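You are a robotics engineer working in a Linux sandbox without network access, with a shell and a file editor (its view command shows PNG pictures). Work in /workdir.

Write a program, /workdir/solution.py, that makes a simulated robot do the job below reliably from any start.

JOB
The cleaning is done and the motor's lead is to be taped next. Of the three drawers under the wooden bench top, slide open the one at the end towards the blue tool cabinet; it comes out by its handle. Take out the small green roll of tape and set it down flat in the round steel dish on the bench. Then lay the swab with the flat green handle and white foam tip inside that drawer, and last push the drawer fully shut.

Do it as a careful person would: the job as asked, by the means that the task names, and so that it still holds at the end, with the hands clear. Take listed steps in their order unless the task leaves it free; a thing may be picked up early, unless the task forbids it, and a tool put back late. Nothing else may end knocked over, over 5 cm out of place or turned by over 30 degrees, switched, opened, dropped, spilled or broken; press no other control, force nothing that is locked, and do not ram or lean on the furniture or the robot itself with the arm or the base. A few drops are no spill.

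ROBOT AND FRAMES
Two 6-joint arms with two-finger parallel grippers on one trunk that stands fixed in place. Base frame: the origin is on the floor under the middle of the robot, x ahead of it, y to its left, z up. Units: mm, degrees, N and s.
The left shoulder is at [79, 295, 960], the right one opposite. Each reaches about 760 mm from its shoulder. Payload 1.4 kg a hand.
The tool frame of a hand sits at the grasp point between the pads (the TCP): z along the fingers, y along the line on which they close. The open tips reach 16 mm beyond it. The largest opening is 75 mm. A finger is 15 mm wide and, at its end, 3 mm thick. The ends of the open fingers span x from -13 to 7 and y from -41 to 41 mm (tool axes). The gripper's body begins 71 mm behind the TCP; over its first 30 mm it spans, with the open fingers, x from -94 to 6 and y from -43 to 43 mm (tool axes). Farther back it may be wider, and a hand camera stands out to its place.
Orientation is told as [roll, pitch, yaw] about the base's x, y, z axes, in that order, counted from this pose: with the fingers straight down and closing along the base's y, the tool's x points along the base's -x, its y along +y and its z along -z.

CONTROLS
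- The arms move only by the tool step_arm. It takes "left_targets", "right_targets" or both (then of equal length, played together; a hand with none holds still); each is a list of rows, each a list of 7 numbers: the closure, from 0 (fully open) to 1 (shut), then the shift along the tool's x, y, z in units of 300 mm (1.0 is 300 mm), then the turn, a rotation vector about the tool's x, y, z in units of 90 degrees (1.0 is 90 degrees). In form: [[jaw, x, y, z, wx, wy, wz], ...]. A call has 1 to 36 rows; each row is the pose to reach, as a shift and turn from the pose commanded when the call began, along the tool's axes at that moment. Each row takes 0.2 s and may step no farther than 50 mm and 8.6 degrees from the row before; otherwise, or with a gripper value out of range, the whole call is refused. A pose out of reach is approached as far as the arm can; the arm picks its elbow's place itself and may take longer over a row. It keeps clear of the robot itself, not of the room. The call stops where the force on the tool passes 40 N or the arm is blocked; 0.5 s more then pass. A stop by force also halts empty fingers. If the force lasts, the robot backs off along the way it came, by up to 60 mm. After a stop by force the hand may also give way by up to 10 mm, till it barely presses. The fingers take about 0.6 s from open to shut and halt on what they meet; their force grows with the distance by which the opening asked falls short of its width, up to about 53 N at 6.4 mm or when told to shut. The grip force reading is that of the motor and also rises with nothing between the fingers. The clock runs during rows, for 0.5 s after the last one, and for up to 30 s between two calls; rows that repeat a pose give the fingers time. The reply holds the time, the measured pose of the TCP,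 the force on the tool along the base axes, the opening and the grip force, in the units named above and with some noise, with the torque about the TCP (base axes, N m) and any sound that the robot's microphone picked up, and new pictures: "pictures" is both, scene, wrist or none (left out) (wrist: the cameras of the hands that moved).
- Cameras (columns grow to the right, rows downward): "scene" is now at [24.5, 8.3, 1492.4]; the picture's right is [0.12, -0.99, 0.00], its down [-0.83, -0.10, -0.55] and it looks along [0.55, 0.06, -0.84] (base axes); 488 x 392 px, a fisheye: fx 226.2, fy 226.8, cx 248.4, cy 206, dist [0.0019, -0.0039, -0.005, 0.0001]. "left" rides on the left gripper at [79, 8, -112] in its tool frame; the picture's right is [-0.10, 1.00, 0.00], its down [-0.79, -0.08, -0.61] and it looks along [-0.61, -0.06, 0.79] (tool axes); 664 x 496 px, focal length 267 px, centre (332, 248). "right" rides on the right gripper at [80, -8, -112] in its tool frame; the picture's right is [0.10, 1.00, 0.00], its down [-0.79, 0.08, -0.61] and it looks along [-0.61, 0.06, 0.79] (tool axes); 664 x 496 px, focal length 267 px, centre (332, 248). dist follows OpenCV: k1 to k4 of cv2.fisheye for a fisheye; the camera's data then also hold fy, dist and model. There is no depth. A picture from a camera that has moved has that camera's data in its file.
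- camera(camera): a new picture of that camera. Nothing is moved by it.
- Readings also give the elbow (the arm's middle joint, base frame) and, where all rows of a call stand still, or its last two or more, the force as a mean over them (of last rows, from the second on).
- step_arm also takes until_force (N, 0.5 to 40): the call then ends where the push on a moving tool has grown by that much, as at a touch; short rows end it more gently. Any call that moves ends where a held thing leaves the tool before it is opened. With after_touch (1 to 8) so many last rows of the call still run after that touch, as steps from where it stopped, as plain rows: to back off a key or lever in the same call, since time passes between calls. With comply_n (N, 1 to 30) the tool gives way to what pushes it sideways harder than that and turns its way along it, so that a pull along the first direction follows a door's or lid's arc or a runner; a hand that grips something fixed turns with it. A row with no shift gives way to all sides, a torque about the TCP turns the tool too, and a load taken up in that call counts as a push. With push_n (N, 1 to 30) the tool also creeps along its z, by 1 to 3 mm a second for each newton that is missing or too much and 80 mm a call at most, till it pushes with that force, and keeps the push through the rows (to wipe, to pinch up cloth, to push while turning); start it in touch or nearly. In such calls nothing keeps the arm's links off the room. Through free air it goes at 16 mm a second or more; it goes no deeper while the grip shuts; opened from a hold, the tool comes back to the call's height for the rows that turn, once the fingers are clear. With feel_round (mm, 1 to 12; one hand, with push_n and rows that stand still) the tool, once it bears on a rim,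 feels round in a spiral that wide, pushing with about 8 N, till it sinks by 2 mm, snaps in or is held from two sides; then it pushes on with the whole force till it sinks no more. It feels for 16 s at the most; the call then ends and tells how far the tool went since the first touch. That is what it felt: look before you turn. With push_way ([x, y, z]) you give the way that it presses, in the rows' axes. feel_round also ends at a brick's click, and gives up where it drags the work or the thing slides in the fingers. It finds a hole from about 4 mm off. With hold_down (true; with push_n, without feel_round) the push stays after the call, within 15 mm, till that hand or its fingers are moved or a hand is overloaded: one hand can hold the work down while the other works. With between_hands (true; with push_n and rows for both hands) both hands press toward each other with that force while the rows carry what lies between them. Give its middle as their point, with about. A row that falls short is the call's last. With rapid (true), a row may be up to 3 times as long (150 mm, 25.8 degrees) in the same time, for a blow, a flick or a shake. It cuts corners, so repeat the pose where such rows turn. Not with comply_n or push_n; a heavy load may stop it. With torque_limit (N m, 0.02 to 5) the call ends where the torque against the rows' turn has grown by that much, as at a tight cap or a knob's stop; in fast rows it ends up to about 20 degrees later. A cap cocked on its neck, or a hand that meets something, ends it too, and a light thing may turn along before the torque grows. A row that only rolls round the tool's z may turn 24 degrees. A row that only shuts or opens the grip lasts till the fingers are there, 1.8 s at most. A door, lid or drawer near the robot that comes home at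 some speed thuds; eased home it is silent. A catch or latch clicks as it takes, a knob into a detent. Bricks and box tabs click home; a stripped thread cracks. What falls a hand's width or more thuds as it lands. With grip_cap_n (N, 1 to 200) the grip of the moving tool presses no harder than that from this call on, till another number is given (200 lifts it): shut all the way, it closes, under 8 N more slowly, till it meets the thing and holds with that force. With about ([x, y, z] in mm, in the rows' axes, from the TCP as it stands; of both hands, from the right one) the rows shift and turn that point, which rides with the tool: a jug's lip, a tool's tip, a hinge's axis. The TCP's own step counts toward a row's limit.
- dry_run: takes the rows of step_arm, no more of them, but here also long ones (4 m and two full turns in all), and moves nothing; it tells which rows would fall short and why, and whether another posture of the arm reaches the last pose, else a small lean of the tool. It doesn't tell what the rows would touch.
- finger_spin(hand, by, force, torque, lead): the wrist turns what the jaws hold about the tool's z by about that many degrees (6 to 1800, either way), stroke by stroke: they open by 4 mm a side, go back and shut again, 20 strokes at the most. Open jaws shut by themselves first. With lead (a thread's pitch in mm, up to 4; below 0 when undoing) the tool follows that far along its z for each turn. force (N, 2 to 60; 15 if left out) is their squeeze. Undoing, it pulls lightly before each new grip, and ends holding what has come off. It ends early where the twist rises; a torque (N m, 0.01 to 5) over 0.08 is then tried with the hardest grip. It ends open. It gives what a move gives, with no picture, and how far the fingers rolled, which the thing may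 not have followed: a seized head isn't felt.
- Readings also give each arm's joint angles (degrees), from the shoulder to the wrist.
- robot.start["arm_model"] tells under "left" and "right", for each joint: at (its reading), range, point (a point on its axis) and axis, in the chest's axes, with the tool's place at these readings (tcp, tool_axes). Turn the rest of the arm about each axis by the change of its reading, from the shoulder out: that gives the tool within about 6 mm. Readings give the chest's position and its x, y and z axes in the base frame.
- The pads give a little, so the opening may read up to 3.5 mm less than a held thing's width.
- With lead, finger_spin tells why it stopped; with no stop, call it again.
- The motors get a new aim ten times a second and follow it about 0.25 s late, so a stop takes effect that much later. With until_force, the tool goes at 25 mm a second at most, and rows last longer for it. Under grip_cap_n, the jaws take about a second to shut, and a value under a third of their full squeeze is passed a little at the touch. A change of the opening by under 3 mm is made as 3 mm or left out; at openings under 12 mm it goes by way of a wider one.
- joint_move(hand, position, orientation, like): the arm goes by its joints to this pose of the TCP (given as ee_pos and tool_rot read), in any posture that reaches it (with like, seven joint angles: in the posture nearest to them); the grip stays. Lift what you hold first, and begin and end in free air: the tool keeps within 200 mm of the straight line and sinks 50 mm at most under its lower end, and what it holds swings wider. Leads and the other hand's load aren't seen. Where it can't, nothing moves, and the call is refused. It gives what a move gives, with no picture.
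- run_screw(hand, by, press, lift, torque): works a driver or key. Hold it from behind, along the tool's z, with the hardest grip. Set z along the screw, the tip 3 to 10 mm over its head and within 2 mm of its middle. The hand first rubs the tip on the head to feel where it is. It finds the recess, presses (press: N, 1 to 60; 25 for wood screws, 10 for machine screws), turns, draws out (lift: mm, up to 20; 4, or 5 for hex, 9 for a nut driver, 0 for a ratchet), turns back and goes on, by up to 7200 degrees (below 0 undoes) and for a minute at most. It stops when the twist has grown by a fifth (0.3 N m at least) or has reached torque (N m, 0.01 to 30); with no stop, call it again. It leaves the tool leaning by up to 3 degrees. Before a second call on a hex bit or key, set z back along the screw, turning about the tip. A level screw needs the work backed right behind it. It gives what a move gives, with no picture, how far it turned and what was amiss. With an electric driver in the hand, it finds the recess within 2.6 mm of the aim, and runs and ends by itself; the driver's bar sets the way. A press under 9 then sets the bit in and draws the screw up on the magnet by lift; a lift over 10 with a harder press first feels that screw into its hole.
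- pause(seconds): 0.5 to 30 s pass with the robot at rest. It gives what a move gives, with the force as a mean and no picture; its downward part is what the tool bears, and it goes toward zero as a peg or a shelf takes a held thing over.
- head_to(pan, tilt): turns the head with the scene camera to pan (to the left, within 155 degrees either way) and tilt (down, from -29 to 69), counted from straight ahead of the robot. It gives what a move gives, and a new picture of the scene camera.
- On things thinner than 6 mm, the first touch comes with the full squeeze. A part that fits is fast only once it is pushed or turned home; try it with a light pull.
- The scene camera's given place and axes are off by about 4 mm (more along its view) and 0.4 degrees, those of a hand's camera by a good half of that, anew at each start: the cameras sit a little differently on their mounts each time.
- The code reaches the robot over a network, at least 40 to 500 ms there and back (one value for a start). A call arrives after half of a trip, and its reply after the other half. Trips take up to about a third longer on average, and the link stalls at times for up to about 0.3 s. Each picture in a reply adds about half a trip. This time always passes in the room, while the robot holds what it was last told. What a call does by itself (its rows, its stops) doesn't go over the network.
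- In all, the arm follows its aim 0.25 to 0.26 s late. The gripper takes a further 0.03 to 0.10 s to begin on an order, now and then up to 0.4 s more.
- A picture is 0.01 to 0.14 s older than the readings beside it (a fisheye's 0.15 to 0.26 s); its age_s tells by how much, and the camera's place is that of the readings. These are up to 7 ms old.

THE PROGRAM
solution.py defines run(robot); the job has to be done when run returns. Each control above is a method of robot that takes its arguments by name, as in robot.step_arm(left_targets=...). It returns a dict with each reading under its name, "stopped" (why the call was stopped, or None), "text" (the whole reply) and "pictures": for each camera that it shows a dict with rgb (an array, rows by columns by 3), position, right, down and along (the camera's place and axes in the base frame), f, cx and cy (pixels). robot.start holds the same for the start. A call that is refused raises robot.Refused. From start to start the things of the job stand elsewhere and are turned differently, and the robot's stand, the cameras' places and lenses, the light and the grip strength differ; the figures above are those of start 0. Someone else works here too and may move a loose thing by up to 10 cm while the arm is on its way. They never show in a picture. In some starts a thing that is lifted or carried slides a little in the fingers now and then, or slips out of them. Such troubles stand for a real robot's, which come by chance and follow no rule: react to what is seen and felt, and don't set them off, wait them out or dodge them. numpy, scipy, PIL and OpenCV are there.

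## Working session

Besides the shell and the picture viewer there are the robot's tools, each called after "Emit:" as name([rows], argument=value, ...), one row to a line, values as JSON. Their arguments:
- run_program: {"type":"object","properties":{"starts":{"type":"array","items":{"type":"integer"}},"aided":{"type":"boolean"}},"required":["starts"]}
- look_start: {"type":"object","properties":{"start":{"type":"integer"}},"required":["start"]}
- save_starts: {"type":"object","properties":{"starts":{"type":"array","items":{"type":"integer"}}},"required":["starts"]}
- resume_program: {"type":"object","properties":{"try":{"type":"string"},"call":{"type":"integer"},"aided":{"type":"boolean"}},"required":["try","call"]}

Start 0 reads:
time_s: 0.0
left_ee_pos: [326.5, 220.1, 1008.3]
left_tool_rot: [-0.5, 0.0, 0.1]
left_wrist_force: [-0.8, 0.0, -0.3]
left_ft_torque: [-0.02, -0.03, 0.0]
left_opening: 75.0
left_finger_force: 0.1
left_joint angles: [14.2, 10.8, 0.0, 86.2, 82.8, 89.5, 14.2]
left_elbow: [127.1, 283.0, 1219.0]
right_ee_pos: [270.4, -30.2, 983.2]
right_tool_rot: [0.4, 0.2, 0.2]
right_wrist_force: [0.0, -0.4, -0.7]
right_ft_torque: [0.01, -0.01, -0.02]
right_opening: 75.0
right_finger_force: 0.2
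right_joint angles: [46.5, 22.0, 0.0, 77.6, 80.3, 89.6, 46.3]
right_elbow: [142.2, -213.8, 1205.1]
chest position: [-0.1, -0.0, 960.1]
chest axes: [[1.0, 0.0004, 0.0], [-0.0004, 1.0, 0.0], [0.0, 0.0, 1.0]]
head pan, tilt: [6.7, 56.7]
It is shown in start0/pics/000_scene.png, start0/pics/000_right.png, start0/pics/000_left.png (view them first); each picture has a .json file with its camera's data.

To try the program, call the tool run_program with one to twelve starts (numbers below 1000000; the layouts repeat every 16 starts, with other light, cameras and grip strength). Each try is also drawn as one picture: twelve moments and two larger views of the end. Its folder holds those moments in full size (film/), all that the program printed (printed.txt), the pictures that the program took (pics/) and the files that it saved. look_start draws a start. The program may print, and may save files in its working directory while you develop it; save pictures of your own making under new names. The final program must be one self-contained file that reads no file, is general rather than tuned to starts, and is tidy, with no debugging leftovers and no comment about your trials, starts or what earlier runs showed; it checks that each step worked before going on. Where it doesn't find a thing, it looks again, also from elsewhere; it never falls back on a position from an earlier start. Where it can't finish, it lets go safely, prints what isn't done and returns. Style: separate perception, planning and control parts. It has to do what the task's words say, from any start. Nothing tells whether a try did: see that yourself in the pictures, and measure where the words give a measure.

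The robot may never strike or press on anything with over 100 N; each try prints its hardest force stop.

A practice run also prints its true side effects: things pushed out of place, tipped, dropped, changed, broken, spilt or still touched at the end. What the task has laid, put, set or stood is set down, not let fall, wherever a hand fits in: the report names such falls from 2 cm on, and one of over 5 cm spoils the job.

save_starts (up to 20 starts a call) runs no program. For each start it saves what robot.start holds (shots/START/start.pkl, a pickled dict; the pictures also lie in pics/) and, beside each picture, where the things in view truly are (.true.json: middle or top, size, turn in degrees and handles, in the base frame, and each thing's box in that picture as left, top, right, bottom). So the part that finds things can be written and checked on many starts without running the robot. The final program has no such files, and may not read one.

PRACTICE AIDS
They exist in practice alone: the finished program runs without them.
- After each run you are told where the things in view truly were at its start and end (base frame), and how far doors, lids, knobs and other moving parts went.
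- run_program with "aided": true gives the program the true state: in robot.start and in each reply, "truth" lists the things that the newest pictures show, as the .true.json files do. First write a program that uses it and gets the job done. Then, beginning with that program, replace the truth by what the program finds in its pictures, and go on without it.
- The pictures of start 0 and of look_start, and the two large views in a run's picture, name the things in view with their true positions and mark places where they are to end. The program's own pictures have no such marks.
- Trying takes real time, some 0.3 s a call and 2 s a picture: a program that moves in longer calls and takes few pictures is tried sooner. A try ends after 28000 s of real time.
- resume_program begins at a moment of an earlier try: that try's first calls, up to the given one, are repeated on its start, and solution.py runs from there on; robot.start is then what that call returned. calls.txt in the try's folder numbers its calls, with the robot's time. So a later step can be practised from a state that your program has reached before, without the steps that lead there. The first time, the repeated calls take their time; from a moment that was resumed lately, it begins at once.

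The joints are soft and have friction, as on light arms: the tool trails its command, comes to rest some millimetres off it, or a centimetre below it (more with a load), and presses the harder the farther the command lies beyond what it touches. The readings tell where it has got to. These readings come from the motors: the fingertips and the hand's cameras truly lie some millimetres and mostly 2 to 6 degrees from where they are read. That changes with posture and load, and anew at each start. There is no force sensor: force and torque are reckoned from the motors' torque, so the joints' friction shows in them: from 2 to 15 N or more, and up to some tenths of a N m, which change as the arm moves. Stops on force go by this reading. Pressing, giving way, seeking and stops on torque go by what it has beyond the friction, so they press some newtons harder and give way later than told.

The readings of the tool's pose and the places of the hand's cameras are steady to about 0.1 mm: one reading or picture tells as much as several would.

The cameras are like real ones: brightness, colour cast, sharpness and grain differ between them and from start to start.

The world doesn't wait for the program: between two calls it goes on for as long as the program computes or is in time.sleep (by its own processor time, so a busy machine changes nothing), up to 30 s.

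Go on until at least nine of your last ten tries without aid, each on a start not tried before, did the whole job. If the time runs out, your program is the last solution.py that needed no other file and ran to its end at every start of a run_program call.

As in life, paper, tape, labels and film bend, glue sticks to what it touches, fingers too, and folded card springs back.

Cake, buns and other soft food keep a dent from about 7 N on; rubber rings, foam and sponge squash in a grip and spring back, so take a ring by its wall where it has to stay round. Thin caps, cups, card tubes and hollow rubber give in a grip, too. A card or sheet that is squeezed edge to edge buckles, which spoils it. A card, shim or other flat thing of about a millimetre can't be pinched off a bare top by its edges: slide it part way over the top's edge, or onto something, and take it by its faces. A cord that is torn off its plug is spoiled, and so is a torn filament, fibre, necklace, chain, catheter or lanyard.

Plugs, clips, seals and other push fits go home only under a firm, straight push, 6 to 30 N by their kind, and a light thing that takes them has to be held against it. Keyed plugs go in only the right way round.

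```bash
cd /workdir; ls -laR . | head -50; cat start0/pics/*.json; nproc; free -g; python3 -c "import cv2, scipy, numpy; print(cv2.__version__, scipy.__version__, numpy.__version__)"; python3 --version
```

```text
.:
total 16
drwxr-xr-x  4 agent agent 4096 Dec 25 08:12 .
drwxr-xr-x 22 root  root  4096 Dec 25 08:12 ..
drwxr-xr-x  2 agent agent 4096 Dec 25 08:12 pics
drwxr-xr-x  3 agent agent 4096 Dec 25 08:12 start0

./pics:
total 8
drwxr-xr-x 2 agent agent 4096 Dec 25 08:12 .
drwxr-xr-x 4 agent agent 4096 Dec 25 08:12 ..

./start0:
total 12
drwxr-xr-x 3 agent agent 4096 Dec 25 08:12 .
drwxr-xr-x 4 agent agent 4096 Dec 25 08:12 ..
drwxr-xr-x 2 agent agent 4096 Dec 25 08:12 pics

./start0/pics:
total 1104
drwxr-xr-x 2 agent agent   4096 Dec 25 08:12 .
drwxr-xr-x 3 agent agent   4096 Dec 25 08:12 ..
-rw-r--r-- 1 agent agent    198 Jan  1  1970 000_left.json
-rw-r--r-- 1 agent agent 404406 Jan  1  1970 000_left.png
-rw-r--r-- 1 agent agent    196 Jan  1  1970 000_right.json
-rw-r--r-- 1 agent agent 434140 Jan  1  1970 000_right.png
-rw-r--r-- 1 agent agent    267 Jan  1  1970 000_scene.json
-rw-r--r-- 1 agent agent 269416 Jan  1  1970 000_scene.png
{"position": [247.5, 229.3, 1119.8], "right": [0.0962, 0.9953, -0.0074], "down": [0.7874, -0.0715, 0.6124], "along": [0.6089, -0.0648, -0.7906], "f": 266.9, "cx": 332.0, "cy": 248.0, "age_s": 0.044}{"position": [191.8, -39.6, 1095.5], "right": [-0.1015, 0.9948, 0.0082], "down": [0.7892, 0.0756, 0.6094], "along": [0.6056, 0.0683, -0.7928], "f": 266.9, "cx": 332.0, "cy": 248.0, "age_s": 0.023}{"position": [24.5, 8.3, 1492.4], "right": [0.1178, -0.993, 0.0], "down": [-0.8301, -0.0985, -0.5489], "along": [0.5451, 0.0647, -0.8359], "f": 226.2, "cx": 248.4, "cy": 206.0, "fy": 226.8, "dist": [0.0019, -0.0039, -0.005, 0.0001], "model": "fisheye",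 "age_s": 0.17}2
               total        used        free      shared  buff/cache   available
Mem:               3           0           3           0           0           3
Swap:              0           0           0
4.12.0 1.16.1 2.3.5
Python 3.13.15
```

View /workdir/start0/pics/000_scene.png

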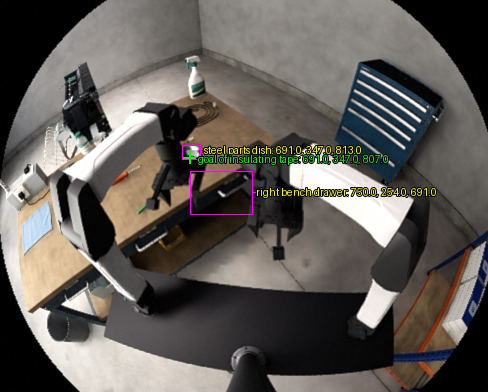

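View /workdir/start0/pics/000_right.png

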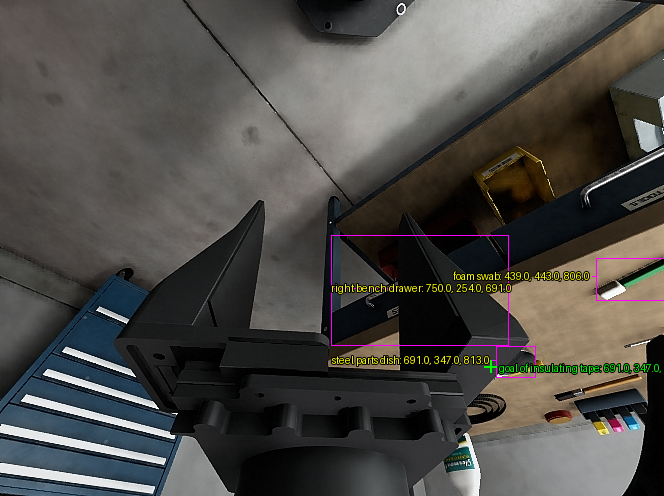

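View /workdir/start0/pics/000_left.png

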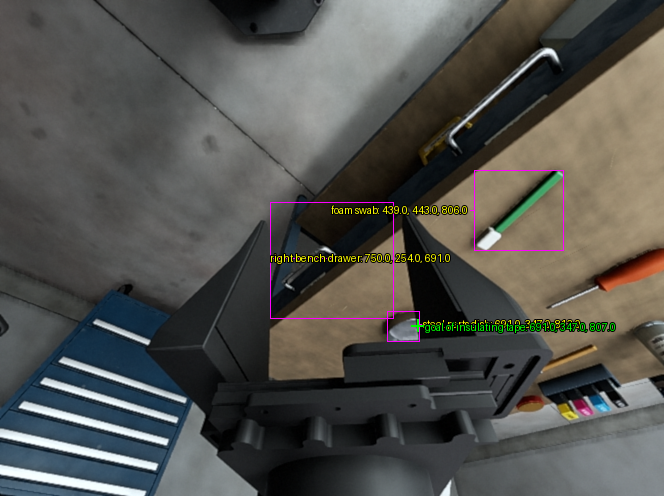

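Emit:
save_starts(starts=[0,1,2,3,4,5,6,7,8,9,10,11,12,13,14,15])

```text
shots/0: start.pkl, pics/000_scene.true.json, pics/000_right.true.json, pics/000_left.true.json
shots/1: start.pkl, pics/000_scene.true.json, pics/000_right.true.json, pics/000_left.true.json
shots/2: start.pkl, pics/000_scene.true.json, pics/000_right.true.json, pics/000_left.true.json
shots/3: start.pkl, pics/000_scene.true.json, pics/000_right.true.json, pics/000_left.true.json
shots/4: start.pkl, pics/000_scene.true.json, pics/000_right.true.json, pics/000_left.true.json
shots/5: start.pkl, pics/000_scene.true.json, pics/000_right.true.json, pics/000_left.true.json
shots/6: start.pkl, pics/000_scene.true.json, pics/000_right.true.json, pics/000_left.true.json
shots/7: start.pkl, pics/000_scene.true.json, pics/000_right.true.json, pics/000_left.true.json
shots/8: start.pkl, pics/000_scene.true.json, pics/000_right.true.json, pics/000_left.true.json
shots/9: start.pkl, pics/000_scene.true.json, pics/000_right.true.json, pics/000_left.true.json
shots/10: start.pkl, pics/000_scene.true.json, pics/000_right.true.json, pics/000_left.true.json
shots/11: start.pkl, pics/000_scene.true.json, pics/000_right.true.json, pics/000_left.true.json
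shots/12: start.pkl, pics/000_scene.true.json, pics/000_right.true.json, pics/000_left.true.json
shots/13: start.pkl, pics/000_scene.true.json, pics/000_right.true.json, pics/000_left.true.json
shots/14: start.pkl, pics/000_scene.true.json, pics/000_right.true.json, pics/000_left.true.json
shots/15: start.pkl, pics/000_scene.true.json, pics/000_right.true.json, pics/000_left.true.json
```

```bash
cd /workdir; ls -R shots | head -40
```

```text
shots:
0
1
10
11
12
13
14
15
2
3
4
5
6
7
8
9

shots/0:
pics
start.pkl

shots/0/pics:
000_left.json
000_left.png
000_left.true.json
000_right.json
000_right.png
000_right.true.json
000_scene.json
000_scene.png
000_scene.true.json

shots/1:
pics
start.pkl

shots/1/pics:
000_left.json
000_left.png
```

```bash
cd /workdir; cat shots/0/pics/*.true.json; echo; python3 -c "
import pickle
s=pickle.load(open('shots/0/start.pkl','rb'))
for k,v in s.items():
    if k=='pictures':
        for c,p in v.items(): print(c,{a:(b if a!='rgb' else b.shape) for a,b in p.items()})
    else: print(k,repr(v))
"
python3 -c "
from PIL import Image
for part in range(2):
    im=Image.new('RGB',(488*4,392*2))
    for i in range(8):
        im.paste(Image.open(f'shots/{i+8*part}/pics/000_scene.png'),((i%4)*488,(i//4)*392))
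    im.save(f'm{part}.png')
"
```

```text
{"time_s": 0.0, "things": [{"name": "right bench drawer", "centre": [750.0, 254.0, 691.0], "handles": [[617.0, 121.0, 705.0]], "moves": "slides", "axis": [-0.71, -0.71, 0.0], "now": 0.0, "shut_open": [0.0, 330.0], "box": [270, 202, 393, 318]}, {"name": "steel parts dish", "centre": [691.0, 347.0, 813.0], "size": [112.0, 109.0, 27.0], "yaw": 125.0, "tilt": 0, "foot_top_z": [800.0, 827.0], "box": [387, 311, 419, 341]}, {"name": "foam swab", "centre": [439.0, 443.0, 806.0], "size": [125.0, 20.0, 14.0], "yaw": -30.0, "tilt": 1, "foot_top_z": [798.0, 815.0], "box": [474, 170, 563, 250]}]}{"time_s": 0.0, "things": [{"name": "right bench drawer", "centre": [750.0, 254.0, 691.0], "handles": [[617.0, 121.0, 705.0]], "moves": "slides", "axis": [-0.71, -0.71, 0.0], "now": 0.0, "shut_open": [0.0, 330.0], "box": [331, 235, 508, 345]}, {"name": "steel parts dish", "centre": [691.0, 347.0, 813.0], "size": [112.0, 109.0, 27.0], "yaw": 125.0, "tilt": 0, "foot_top_z": [800.0, 827.0], "box": [496, 346, 535, 377]}, {"name": "foam swab", "centre": [439.0, 443.0, 806.0], "size": [125.0, 20.0, 14.0], "yaw": -30.0, "tilt": 1, "foot_top_z": [798.0, 815.0], "box": [596, 258, 664, 300]}]}{"time_s": 0.0, "things": [{"name": "right bench drawer", "centre": [750.0, 254.0, 691.0], "handles": [[617.0, 121.0, 705.0]], "moves": "slides", "axis": [-0.71, -0.71, 0.0], "now": 0.0, "shut_open": [0.0, 330.0], "box": [190, 171, 252, 214]}, {"name": "steel parts dish", "centre": [691.0, 347.0, 813.0], "size": [112.0, 109.0, 27.0], "yaw": 125.0, "tilt": 0, "foot_top_z": [800.0, 827.0], "box": [182, 145, 200, 159]}, {"name": "foam swab", "centre": [439.0, 443.0, 806.0], "size": [125.0, 20.0, 14.0], "yaw": -30.0, "tilt": 1, "foot_top_z": [798.0, 815.0]}]}
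stopped None
text 'time_s: 0.0\nleft_ee_pos: [326.5, 220.1, 1008.3]\nleft_tool_rot: [-0.5, 0.0, 0.1]\nleft_wrist_force: [-0.8, 0.0, -0.3]\nleft_ft_torque: [-0.02, -0.03, 0.0]\nleft_opening: 75.0\nleft_finger_force: 0.1\nleft_joint angles: [14.2, 10.8, 0.0, 86.2, 82.8, 89.5, 14.2]\nleft_elbow: [127.1, 283.0, 1219.0]\nright_ee_pos: [270.4, -30.2, 983.2]\nright_tool_rot: [0.4, 0.2, 0.2]\nright_wrist_force: [0.0, -0.4, -0.7]\nright_ft_torque: [0.01, -0.01, -0.02]\nright_opening: 75.0\nright_finger_force: 0.2\nright_joint angles: [46.5, 22.0, 0.0, 77.6, 80.3, 89.6, 46.3]\nright_elbow: [142.2, -213.8, 1205.1]\nchest position: [-0.1, -0.0, 960.1]\nchest axes: [[1.0, 0.0004, 0.0], [-0.0004, 1.0, 0.0], [0.0, 0.0, 1.0]]\nhead pan, tilt: [6.7, 56.7]'
time_s 0.0
left_ee_pos [326.5, 220.1, 1008.3]
left_tool_rot [-0.5, 0.0, 0.1]
left_wrist_force [-0.8, 0.0, -0.3]
left_ft_torque [-0.02, -0.03, 0.0]
left_opening 75.0
left_finger_force 0.1
left_joint angles [14.2, 10.8, 0.0, 86.2, 82.8, 89.5, 14.2]
left_elbow [127.1, 283.0, 1219.0]
right_ee_pos [270.4, -30.2, 983.2]
right_tool_rot [0.4, 0.2, 0.2]
right_wrist_force [0.0, -0.4, -0.7]
right_ft_torque [0.01, -0.01, -0.02]
right_opening 75.0
right_finger_force 0.2
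right_joint angles [46.5, 22.0, 0.0, 77.6, 80.3, 89.6, 46.3]
right_elbow [142.2, -213.8, 1205.1]
chest position [-0.1, -0.0, 960.1]
chest axes [[1.0, 0.0004, 0.0], [-0.0004, 1.0, 0.0], [0.0, 0.0, 1.0]]
head pan, tilt [6.7, 56.7]
scene {'position': array([  24.5,    8.3, 1492.4]), 'right': array([ 0.1178, -0.993 ,  0.    ]), 'down': array([-0.8301, -0.0985, -0.5489]), 'along': array([ 0.5451,  0.0647, -0.8359]), 'f': 226.2, 'cx': 248.4, 'cy': 206.0, 'fy': 226.8, 'dist': array([ 0.0019, -0.0039, -0.005 ,  0.0001]), 'model': 'fisheye', 'age_s': 0.17, 'rgb': (392, 488, 3)}
right {'position': array([ 191.8,  -39.6, 1095.5]), 'right': array([-0.1015,  0.9948,  0.0082]), 'down': array([0.7892, 0.0756, 0.6094]), 'along': array([ 0.6056,  0.0683, -0.7928]), 'f': 266.9, 'cx': 332.0, 'cy': 248.0, 'age_s': 0.023, 'rgb': (496, 664, 3)}
left {'position': array([ 247.5,  229.3, 1119.8]), 'right': array([ 0.0962,  0.9953, -0.0074]), 'down': array([ 0.7874, -0.0715,  0.6124]), 'along': array([ 0.6089, -0.0648, -0.7906]), 'f': 266.9, 'cx': 332.0, 'cy': 248.0, 'age_s': 0.044, 'rgb': (496, 664, 3)}
arm_model {'left': {'at': [14.18, 10.84, 0.0, 86.24, 82.79, 89.53, 14.24], 'range': [[-148.0, 173.0], [-88.0, 118.0], [0.0, 0.0], [2.0, 175.0], [-88.0, 88.0], [2.0, 178.0], [-118.0, 118.0]], 'point': [[60.0, 300.0, -40.9], [79.4, 295.1, 0.0], [79.4, 295.1, 0.0], [127.5, 282.9, 259.3], [370.4, 221.6, 288.7], [408.9, 211.9, 214.8], [370.6, 221.2, 179.4]], 'axis': [[0.0, 0.0, -1.0], [0.2449, 0.9695, 0.0], [0.0, 0.0, 0.0], [0.2449, 0.9695, 0.0], [0.2449, 0.9695, 0.0], [0.9695, -0.2449, 0.0024], [-0.0003, 0.0086, 1.0]], 'slides': [False, False, False, False, False, False, False], 'tcp': [326.6, 220.1, 48.4], 'tool_axes': [[-1.0, -0.0011, -0.0003], [-0.0011, 1.0, -0.0086], [0.0003, -0.0086, -1.0]]}, 'right':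 {'at': [46.49, 21.97, 0.0, 77.59, 80.31, 89.58, 46.27], 'range': [[-148.0, 173.0], [-88.0, 118.0], [0.0, 0.0], [2.0, 175.0], [-88.0, 88.0], [2.0, 178.0], [-118.0, 118.0]], 'point': [[60.0, -300.0, -40.9], [73.8, -285.5, 0.0], [73.8, -285.5, 0.0], [141.7, -213.9, 244.8], [314.9, -31.4, 263.3], [342.3, -2.6, 189.4], [314.9, -31.1, 154.0]], 'axis': [[0.0, 0.0, 1.0], [-0.7253, 0.6884, 0.0], [0.0, 0.0, 0.0], [-0.7253, 0.6884, 0.0], [-0.7253, 0.6884, 0.0], [-0.6884, -0.7253, -0.0023], [-0.0037, 0.0068, -1.0]], 'slides': [False, False, False, False, False, False, False], 'tcp': [270.4, -30.3, 23.2], 'tool_axes': [[-1.0, -0.0038, 0.0037], [-0.0038, 1.0, 0.0068], [-0.0037, 0.0068, -1.0]]}}
```

View /workdir/m0.png

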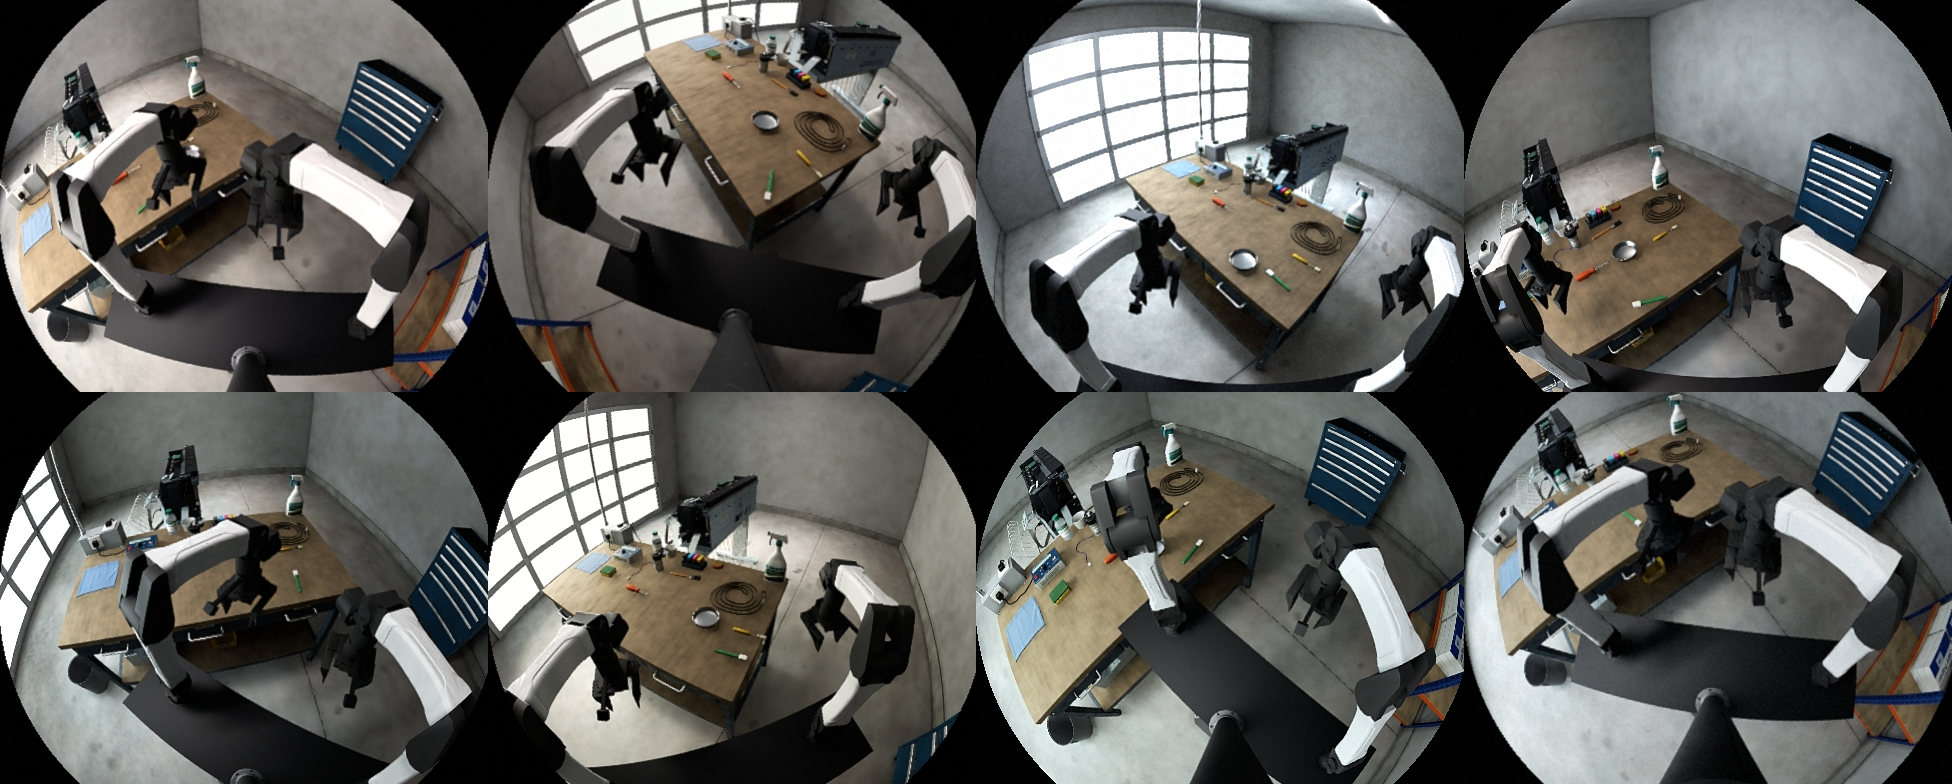

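View /workdir/m1.png

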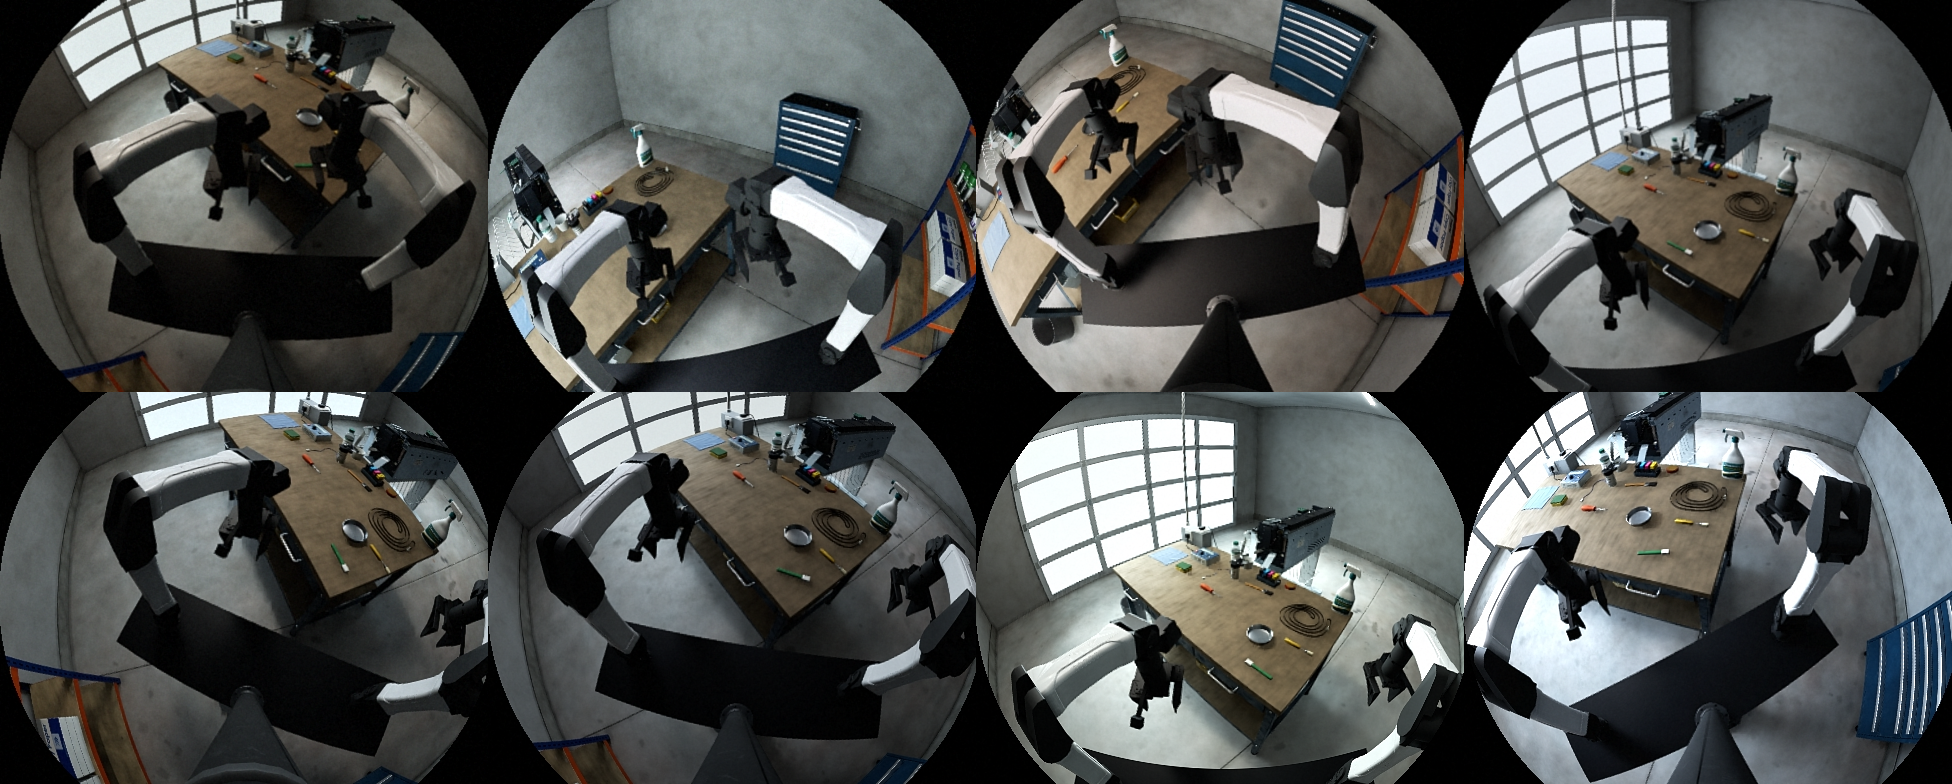

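```bash
cd /workdir; python3 -c "
import json,pickle,numpy as np
for i in range(16):
    s=pickle.load(open(f'shots/{i}/start.pkl','rb'))
    th={}
    for c in ['scene','left','right']:
        for t in json.load(open(f'shots/{i}/pics/000_{c}.true.json'))['things']:
            th[t['name']]=t
    print(i,'head',s['head pan, tilt'],'L',s['left_ee_pos'],s['left_tool_rot'],'R',s['right_ee_pos'],s['right_tool_rot'],'chest',s['chest position'], 'cam',s['pictures']['scene']['position'], s['pictures']['scene']['f'], s['pictures']['left']['f'])
    d=th.get('right bench drawer')
    for n,t in th.items():
        t={k:v for k,v in t.items() if k not in('box','name','moves')}
        if 'axis' not in t and d:
            a=np.array(d['axis']);h=np.array(d['handles'][0]); u=np.array([-a[1],a[0],0]); c=np.array(t['centre'])-h
            t['rel']=(round(c@u),round(-c@a))
        print('    ',n,t)
"
```

```text
0 head [6.7, 56.7] L [326.5, 220.1, 1008.3] [-0.5, 0.0, 0.1] R [270.4, -30.2, 983.2] [0.4, 0.2, 0.2] chest [-0.1, -0.0, 960.1] cam [  24.5    8.3 1492.4] 226.2 266.9
     right bench drawer {'centre': [750.0, 254.0, 691.0], 'handles': [[617.0, 121.0, 705.0]], 'axis': [-0.71, -0.71, 0.0], 'now': 0.0, 'shut_open': [0.0, 330.0]}
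     steel parts dish {'centre': [691.0, 347.0, 813.0], 'size': [112.0, 109.0, 27.0], 'yaw': 125.0, 'tilt': 0, 'foot_top_z': [800.0, 827.0], 'rel': (-108, 213)}
     foam swab {'centre': [439.0, 443.0, 806.0], 'size': [125.0, 20.0, 14.0], 'yaw': -30.0, 'tilt': 1, 'foot_top_z': [798.0, 815.0], 'rel': (-355, 102)}
1 head [14.0, 65.5] L [248.7, 305.7, 982.1] [-0.5, -0.6, -0.6] R [314.5, -354.4, 979.6] [-0.5, 0.2, -0.3] chest [0.1, 0.1, 959.9] cam [  12.7   14.6 1482.3] 226.2 266.9
     right bench drawer {'centre': [607.0, 99.0, 691.0], 'handles': [[474.0, 231.0, 705.0]], 'axis': [-0.71, 0.71, 0.0], 'now': 0.0, 'shut_open': [0.0, 330.0]}
     steel parts dish {'centre': [709.0, 69.0, 813.0], 'size': [112.0, 109.0, 27.0], 'yaw': -128.0, 'tilt': 0, 'foot_top_z': [800.0, 827.0], 'rel': (-52, 282)}
     foam swab {'centre': [416.0, -4.0, 806.0], 'size': [125.0, 20.0, 14.0], 'yaw': -179.0, 'tilt': 1, 'foot_top_z': [798.0, 815.0], 'rel': (208, 126)}
     felt oiler {'centre': [543.0, -133.0, 807.0], 'size': [140.0, 14.0, 14.0], 'yaw': -132.0, 'tilt': 0, 'foot_top_z': [800.0, 814.0], 'rel': (209, 307)}
     new belt clip {'centre': [675.0, -273.0, 810.0], 'size': [9.0, 16.0, 21.0], 'yaw': -135.0, 'tilt': 0, 'foot_top_z': [800.0, 821.0], 'rel': (215, 501)}
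2 head [3.2, 35.5] L [339.0, 200.8, 983.4] [-0.6, 0.0, 0.0] R [272.3, -448.9, 1016.3] [-0.8, 0.1, -0.3] chest [0.2, -0.0, 960.0] cam [  42.6    5.  1522.4] 226.2 266.9
     right bench drawer {'centre': [678.0, -114.0, 691.0], 'handles': [[545.0, 19.0, 705.0]], 'axis': [-0.71, 0.71, 0.0], 'now': 0.0, 'shut_open': [0.0, 330.0]}
     steel parts dish {'centre': [660.0, -36.0, 813.0], 'size': [112.0, 109.0, 27.0], 'yaw': -147.0, 'tilt': 0, 'foot_top_z': [800.0, 827.0], 'rel': (-43, 121)}
     foam swab {'centre': [565.0, -174.0, 806.0], 'size': [125.0, 20.0, 14.0], 'yaw': 41.0, 'tilt': 1, 'foot_top_z': [798.0, 815.0], 'rel': (123, 151)}
3 head [2.1, 35.6] L [248.1, 479.8, 982.3] [0.7, 0.3, 0.1] R [311.0, -119.9, 983.4] [0.4, -0.1, 0.2] chest [0.2, 0.0, 959.8] cam [  42.7    3.3 1522.2] 226.2 266.9
     right bench drawer {'centre': [715.0, 147.0, 691.0], 'handles': [[582.0, 15.0, 705.0]], 'axis': [-0.71, -0.71, 0.0], 'now': 0.0, 'shut_open': [0.0, 330.0]}
     steel parts dish {'centre': [651.0, 396.0, 813.0], 'size': [112.0, 109.0, 27.0], 'yaw': -54.0, 'tilt': 0, 'foot_top_z': [800.0, 827.0], 'rel': (-222, 320)}
     foam swab {'centre': [430.0, 235.0, 806.0], 'size': [125.0, 20.0, 14.0], 'yaw': 114.0, 'tilt': 1, 'foot_top_z': [798.0, 815.0], 'rel': (-264, 48)}
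     star screwdriver {'centre': [531.0, 509.0, 813.0], 'size': [27.0, 27.0, 168.0], 'yaw': 45.0, 'tilt': 90, 'foot_top_z': [800.0, 827.0], 'rel': (-387, 315)}
     middle bench drawer {'centre': [417.0, 445.0, 691.0], 'handles': [[284.0, 313.0, 705.0]], 'axis': [-0.71, -0.71, 0.0], 'now': 0.0, 'shut_open': [0.0, 330.0]}
     sponge {'centre': [343.0, 767.0, 816.0], 'corners': [[397.0, 761.0, 803.0], [328.0, 819.0, 803.0], [289.0, 773.0, 817.0], [358.0, 715.0, 829.0]], 'top_z': 832.0, 'rel': (-704, 364)}
     left bench drawer {'centre': [119.0, 743.0, 691.0], 'handles': [[-13.0, 610.0, 705.0]], 'axis': [-0.71, -0.71, 0.0], 'now': 0.0, 'shut_open': [0.0, 330.0]}
     motor lead {'centre': [576.0, 723.0, 803.0], 'corners': [[616.0, 769.0, 802.0], [485.0, 667.0, 804.0], [483.0, 660.0, 805.0], [647.0, 683.0, 812.0]], 'top_z': 812.0, 'rel': (-507, 498)}
4 head [31.2, 50.1] L [309.3, 246.1, 1003.6] [0.1, -0.1, 0.1] R [267.7, -52.2, 984.0] [0.8, -0.2, 0.1] chest [0.1, 0.1, 960.1] cam [  20.5   40.2 1501.1] 226.2 266.9
     right bench drawer {'centre': [750.0, 254.0, 691.0], 'handles': [[617.0, 121.0, 705.0]], 'axis': [-0.71, -0.71, 0.0], 'now': 0.0, 'shut_open': [0.0, 330.0]}
     steel parts dish {'centre': [744.0, 482.0, 813.0], 'size': [112.0, 109.0, 27.0], 'yaw': -162.0, 'tilt': 0, 'foot_top_z': [800.0, 827.0], 'rel': (-166, 346)}
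     foam swab {'centre': [708.0, 209.0, 806.0], 'size': [125.0, 20.0, 14.0], 'yaw': 34.0, 'tilt': 1, 'foot_top_z': [798.0, 815.0], 'rel': (2, 127)}
5 head [-20.8, 42.4] L [288.0, 166.7, 982.7] [0.1, -0.5, -0.3] R [284.0, -431.2, 980.5] [-0.7, 0.1, -0.2] chest [0.0, -0.1, 960.1] cam [  32.8  -29.9 1512. ] 226.2 266.9
     right bench drawer {'centre': [607.0, -43.0, 691.0], 'handles': [[474.0, 90.0, 705.0]], 'axis': [-0.71, 0.71, 0.0], 'now': 0.0, 'shut_open': [0.0, 330.0]}
     steel parts dish {'centre': [668.0, -143.0, 813.0], 'size': [112.0, 109.0, 27.0], 'yaw': 52.0, 'tilt': 0, 'foot_top_z': [800.0, 827.0], 'rel': (28, 303)}
     foam swab {'centre': [466.0, -181.0, 806.0], 'size': [125.0, 20.0, 14.0], 'yaw': -129.0, 'tilt': 1, 'foot_top_z': [798.0, 815.0], 'rel': (198, 187)}
     felt oiler {'centre': [533.0, -284.0, 807.0], 'size': [140.0, 14.0, 14.0], 'yaw': -132.0, 'tilt': 0, 'foot_top_z': [800.0, 814.0], 'rel': (224, 307)}
     new belt clip {'centre': [675.0, -414.0, 810.0], 'size': [9.0, 16.0, 21.0], 'yaw': -135.0, 'tilt': 0, 'foot_top_z': [800.0, 821.0], 'rel': (215, 501)}
6 head [43.0, 63.7] L [158.3, 548.2, 1010.6] [0.1, 0.2, 0.1] R [270.9, 42.5, 984.9] [0.7, -0.8, 0.1] chest [0.1, 0.1, 960.1] cam [-1.0000e-01  4.2800e+01  1.4842e+03] 226.2 266.9
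     right bench drawer {'centre': [501.0, 610.0, 691.0], 'handles': [[501.0, 422.0, 705.0]], 'axis': [0.0, -1.0, 0.0], 'now': 0.0, 'shut_open': [0.0, 330.0]}
     steel parts dish {'centre': [206.0, 627.0, 813.0], 'size': [112.0, 109.0, 27.0], 'yaw': -12.0, 'tilt': 0, 'foot_top_z': [800.0, 827.0], 'rel': (-295, 205)}
     foam swab {'centre': [307.0, 497.0, 806.0], 'size': [125.0, 20.0, 14.0], 'yaw': 11.0, 'tilt': 1, 'foot_top_z': [798.0, 815.0], 'rel': (-194, 75)}
     star screwdriver {'centre': [116.0, 735.0, 813.0], 'size': [27.0, 27.0, 168.0], 'yaw': 90.0, 'tilt': 90, 'foot_top_z': [800.0, 827.0], 'rel': (-385, 313)}
     middle bench drawer {'centre': [80.0, 610.0, 691.0], 'handles': [[80.0, 422.0, 705.0]], 'axis': [0.0, -1.0, 0.0], 'now': 0.0, 'shut_open': [0.0, 330.0]}
     felt oiler {'centre': [426.0, 728.0, 807.0], 'size': [140.0, 14.0, 14.0], 'yaw': 3.0, 'tilt': 0, 'foot_top_z': [800.0, 814.0], 'rel': (-75, 306)}
     carriage motor {'centre': [110.0, 955.0, 859.0], 'size': [88.0, 85.0, 118.0], 'yaw': 0.0, 'tilt': 0, 'foot_top_z': [800.0, 917.0], 'rel': (-391, 533)}
7 head [7.6, 68.8] L [288.8, 168.3, 983.2] [0.3, -0.3, -0.1] R [265.6, -58.7, 983.4] [-0.6, 0.2, 0.2] chest [-0.0, -0.1, 960.0] cam [   9.9    7.4 1479.1] 226.2 266.9
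     right bench drawer {'centre': [821.0, 183.0, 691.0], 'handles': [[688.0, 50.0, 705.0]], 'axis': [-0.71, -0.71, 0.0], 'now': 0.0, 'shut_open': [0.0, 330.0]}
     steel parts dish {'centre': [693.0, 356.0, 813.0], 'size': [112.0, 109.0, 27.0], 'yaw': 142.0, 'tilt': 0, 'foot_top_z': [800.0, 827.0], 'rel': (-214, 221)}
     foam swab {'centre': [574.0, 417.0, 806.0], 'size': [125.0, 20.0, 14.0], 'yaw': -123.0, 'tilt': 1, 'foot_top_z': [798.0, 815.0], 'rel': (-342, 180)}
8 head [4.6, 65.1] L [262.7, 69.3, 983.8] [-0.6, 0.2, -0.2] R [281.1, -180.6, 1012.4] [0.6, -0.2, -0.2] chest [0.1, 0.0, 960.1] cam [  14.9    4.9 1482.7] 226.2 266.9
     right bench drawer {'centre': [678.0, -184.0, 691.0], 'handles': [[545.0, -52.0, 705.0]], 'axis': [-0.71, 0.71, 0.0], 'now': 0.0, 'shut_open': [0.0, 330.0]}
     steel parts dish {'centre': [775.0, -199.0, 813.0], 'size': [112.0, 109.0, 27.0], 'yaw': 61.0, 'tilt': 0, 'foot_top_z': [800.0, 827.0], 'rel': (-59, 268)}
     foam swab {'centre': [515.0, -188.0, 806.0], 'size': [125.0, 20.0, 14.0], 'yaw': -83.0, 'tilt': 1, 'foot_top_z': [798.0, 815.0], 'rel': (118, 75)}
9 head [-14.4, 42.4] L [313.0, 114.2, 984.0] [-0.7, -0.1, 0.0] R [295.4, -154.1, 1023.0] [0.5, 0.1, 0.1] chest [0.1, 0.0, 960.0] cam [  35.6  -20.9 1511.9] 226.2 266.9
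     right bench drawer {'centre': [821.0, 42.0, 691.0], 'handles': [[688.0, -91.0, 705.0]], 'axis': [-0.71, -0.71, 0.0], 'now': 0.0, 'shut_open': [0.0, 330.0]}
     steel parts dish {'centre': [725.0, 167.0, 813.0], 'size': [112.0, 109.0, 27.0], 'yaw': 41.0, 'tilt': 0, 'foot_top_z': [800.0, 827.0], 'rel': (-157, 209)}
     foam swab {'centre': [525.0, 237.0, 806.0], 'size': [125.0, 20.0, 14.0], 'yaw': 153.0, 'tilt': 1, 'foot_top_z': [798.0, 815.0], 'rel': (-349, 117)}
     middle bench drawer {'centre': [523.0, 339.0, 691.0], 'handles': [[390.0, 207.0, 705.0]], 'axis': [-0.71, -0.71, 0.0], 'now': 0.0, 'shut_open': [0.0, 330.0]}
10 head [-7.3, 68.8] L [344.8, 235.7, 983.5] [-0.4, -0.2, 0.0] R [271.2, -15.8, 983.9] [0.5, 0.2, 0.1] chest [0.1, 0.1, 959.9] cam [   9.9   -7.2 1479. ] 226.2 266.9
     right bench drawer {'centre': [750.0, 254.0, 691.0], 'handles': [[617.0, 121.0, 705.0]], 'axis': [-0.71, -0.71, 0.0], 'now': 0.0, 'shut_open': [0.0, 330.0]}
     steel parts dish {'centre': [713.0, 496.0, 813.0], 'size': [112.0, 109.0, 27.0], 'yaw': 20.0, 'tilt': 0, 'foot_top_z': [800.0, 827.0], 'rel': (-198, 334)}
     foam swab {'centre': [611.0, 389.0, 806.0], 'size': [125.0, 20.0, 14.0], 'yaw': -66.0, 'tilt': 1, 'foot_top_z': [798.0, 815.0], 'rel': (-195, 186)}
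     middle bench drawer {'centre': [452.0, 551.0, 691.0], 'handles': [[320.0, 419.0, 705.0]], 'axis': [-0.71, -0.71, 0.0], 'now': 0.0, 'shut_open': [0.0, 330.0]}
11 head [-12.5, 40.3] L [302.2, 138.1, 983.3] [-0.2, 0.3, -0.2] R [273.1, -449.7, 981.4] [-0.2, 0.1, -0.1] chest [0.0, 0.1, 960.0] cam [  37.7  -18.6 1515. ] 226.2 266.9
     right bench drawer {'centre': [678.0, -114.0, 691.0], 'handles': [[545.0, 19.0, 705.0]], 'axis': [-0.71, 0.71, 0.0], 'now': 0.0, 'shut_open': [0.0, 330.0]}
     steel parts dish {'centre': [690.0, -147.0, 813.0], 'size': [112.0, 109.0, 27.0], 'yaw': -177.0, 'tilt': 0, 'foot_top_z': [800.0, 827.0], 'rel': (15, 221)}
     foam swab {'centre': [627.0, -17.0, 806.0], 'size': [125.0, 20.0, 14.0], 'yaw': -133.0, 'tilt': 1, 'foot_top_z': [798.0, 815.0], 'rel': (-33, 84)}
     felt oiler {'centre': [623.0, -335.0, 807.0], 'size': [140.0, 14.0, 14.0], 'yaw': -132.0, 'tilt': 0, 'foot_top_z': [800.0, 814.0], 'rel': (196, 307)}
12 head [25.0, 68.8] L [290.8, 164.5, 983.3] [0.1, -0.3, -0.1] R [282.9, -433.1, 982.2] [-0.6, 0.0, -0.2] chest [0.1, -0.1, 960.1] cam [   5.1   23.8 1479. ] 226.2 266.9
     right bench drawer {'centre': [678.0, -43.0, 691.0], 'handles': [[545.0, 90.0, 705.0]], 'axis': [-0.71, 0.71, 0.0], 'now': 0.0, 'shut_open': [0.0, 330.0]}
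     steel parts dish {'centre': [680.0, -141.0, 813.0], 'size': [112.0, 109.0, 27.0], 'yaw': 133.0, 'tilt': 0, 'foot_top_z': [800.0, 827.0], 'rel': (68, 260)}
     foam swab {'centre': [528.0, -110.0, 806.0], 'size': [125.0, 20.0, 14.0], 'yaw': -138.0, 'tilt': 1, 'foot_top_z': [798.0, 815.0], 'rel': (154, 130)}
     felt oiler {'centre': [612.0, -276.0, 807.0], 'size': [140.0, 14.0, 14.0], 'yaw': -132.0, 'tilt': 0, 'foot_top_z': [800.0, 814.0], 'rel': (212, 307)}
13 head [9.8, 64.4] L [312.6, 242.6, 1024.8] [0.4, -0.2, 0.0] R [284.9, -425.8, 980.0] [-0.4, 0.3, -0.1] chest [-0.2, 0.1, 959.9] cam [  15.1   10.5 1483.6] 226.2 266.9
     right bench drawer {'centre': [607.0, -43.0, 691.0], 'handles': [[474.0, 90.0, 705.0]], 'axis': [-0.71, 0.71, 0.0], 'now': 0.0, 'shut_open': [0.0, 330.0]}
     steel parts dish {'centre': [630.0, -128.0, 813.0], 'size': [112.0, 109.0, 27.0], 'yaw': 69.0, 'tilt': 0, 'foot_top_z': [800.0, 827.0], 'rel': (44, 266)}
     foam swab {'centre': [451.0, -119.0, 806.0], 'size': [125.0, 20.0, 14.0], 'yaw': -101.0, 'tilt': 1, 'foot_top_z': [798.0, 815.0], 'rel': (165, 132)}
     felt oiler {'centre': [542.0, -275.0, 807.0], 'size': [140.0, 14.0, 14.0], 'yaw': -132.0, 'tilt': 0, 'foot_top_z': [800.0, 814.0], 'rel': (211, 307)}
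     new belt clip {'centre': [675.0, -414.0, 810.0], 'size': [9.0, 16.0, 21.0], 'yaw': -135.0, 'tilt': 0, 'foot_top_z': [800.0, 821.0], 'rel': (215, 501)}
14 head [0.3, 36.9] L [290.8, 165.1, 983.0] [0.3, -0.3, -0.2] R [269.8, -455.3, 981.4] [-0.7, 0.3, -0.1] chest [-0.0, -0.1, 960.0] cam [4.1900e+01 4.0000e-01 1.5202e+03] 226.2 266.9
     right bench drawer {'centre': [678.0, -113.0, 691.0], 'handles': [[545.0, 19.0, 705.0]], 'axis': [-0.71, 0.71, 0.0], 'now': 0.0, 'shut_open': [0.0, 330.0]}
     steel parts dish {'centre': [714.0, -151.0, 813.0], 'size': [112.0, 109.0, 27.0], 'yaw': -31.0, 'tilt': 0, 'foot_top_z': [800.0, 827.0], 'rel': (1, 241)}
     foam swab {'centre': [540.0, -130.0, 806.0], 'size': [125.0, 20.0, 14.0], 'yaw': 46.0, 'tilt': 1, 'foot_top_z': [798.0, 815.0], 'rel': (109, 102)}
     felt oiler {'centre': [645.0, -313.0, 807.0], 'size': [140.0, 14.0, 14.0], 'yaw': -132.0, 'tilt': 0, 'foot_top_z': [800.0, 814.0], 'rel': (165, 307)}
15 head [-29.8, 65.5] L [304.3, 135.2, 983.9] [-0.6, -0.2, -0.2] R [270.6, -449.5, 979.9] [-0.7, 0.1, 0.0] chest [0.1, 0.2, 960.0] cam [   6.5  -30.1 1482.3] 226.2 266.9
     right bench drawer {'centre': [607.0, -113.0, 691.0], 'handles': [[474.0, 19.0, 705.0]], 'axis': [-0.71, 0.71, 0.0], 'now': 0.0, 'shut_open': [0.0, 330.0]}
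     steel parts dish {'centre': [758.0, -107.0, 813.0], 'size': [112.0, 109.0, 27.0], 'yaw': 26.0, 'tilt': 0, 'foot_top_z': [800.0, 827.0], 'rel': (-112, 291)}
     foam swab {'centre': [548.0, -90.0, 806.0], 'size': [125.0, 20.0, 14.0], 'yaw': -120.0, 'tilt': 1, 'foot_top_z': [798.0, 815.0], 'rel': (25, 130)}
     felt oiler {'centre': [605.0, -283.0, 807.0], 'size': [140.0, 14.0, 14.0], 'yaw': -132.0, 'tilt': 0, 'foot_top_z': [800.0, 814.0], 'rel': (121, 307)}
     new belt clip {'centre': [675.0, -485.0, 810.0], 'size': [9.0, 16.0, 21.0], 'yaw': -135.0, 'tilt': 0, 'foot_top_z': [800.0, 821.0], 'rel': (215, 501)}
```

Emit:
look_start(start=2)

```text
time_s: 0.0
left_ee_pos: [339.0, 200.8, 983.4]
left_tool_rot: [-0.6, 0.0, 0.0]
left_wrist_force: [0.5, 0.3, -0.1]
left_ft_torque: [-0.02, 0.02, -0.02]
left_opening: 74.9
left_finger_force: 0.1
left_joint angles: [16.8, 14.3, 0.0, 87.7, 77.9, 89.4, 16.8]
left_elbow: [140.9, 275.1, 1216.0]
right_ee_pos: [272.3, -448.9, 1016.3]
right_tool_rot: [-0.8, 0.1, -0.3]
right_wrist_force: [0.1, 0.4, -0.9]
right_ft_torque: [-0.03, 0.01, -0.02]
right_opening: 74.9
right_finger_force: 0.0
right_joint angles: [-29.8, 5.5, 0.0, 90.6, 83.6, 90.7, -29.5]
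right_elbow: [99.1, -321.7, 1223.1]
chest position: [0.2, -0.0, 960.0]
chest axes: [[1.0, 0.0, 0.0], [0.0, 1.0, 0.0], [0.0, 0.0, 1.0]]
head pan, tilt: [3.2, 35.5]
pictures: runs/002_start2/pics/000_scene.png, runs/002_start2/pics/000_right.png, runs/002_start2/pics/000_left.png
```

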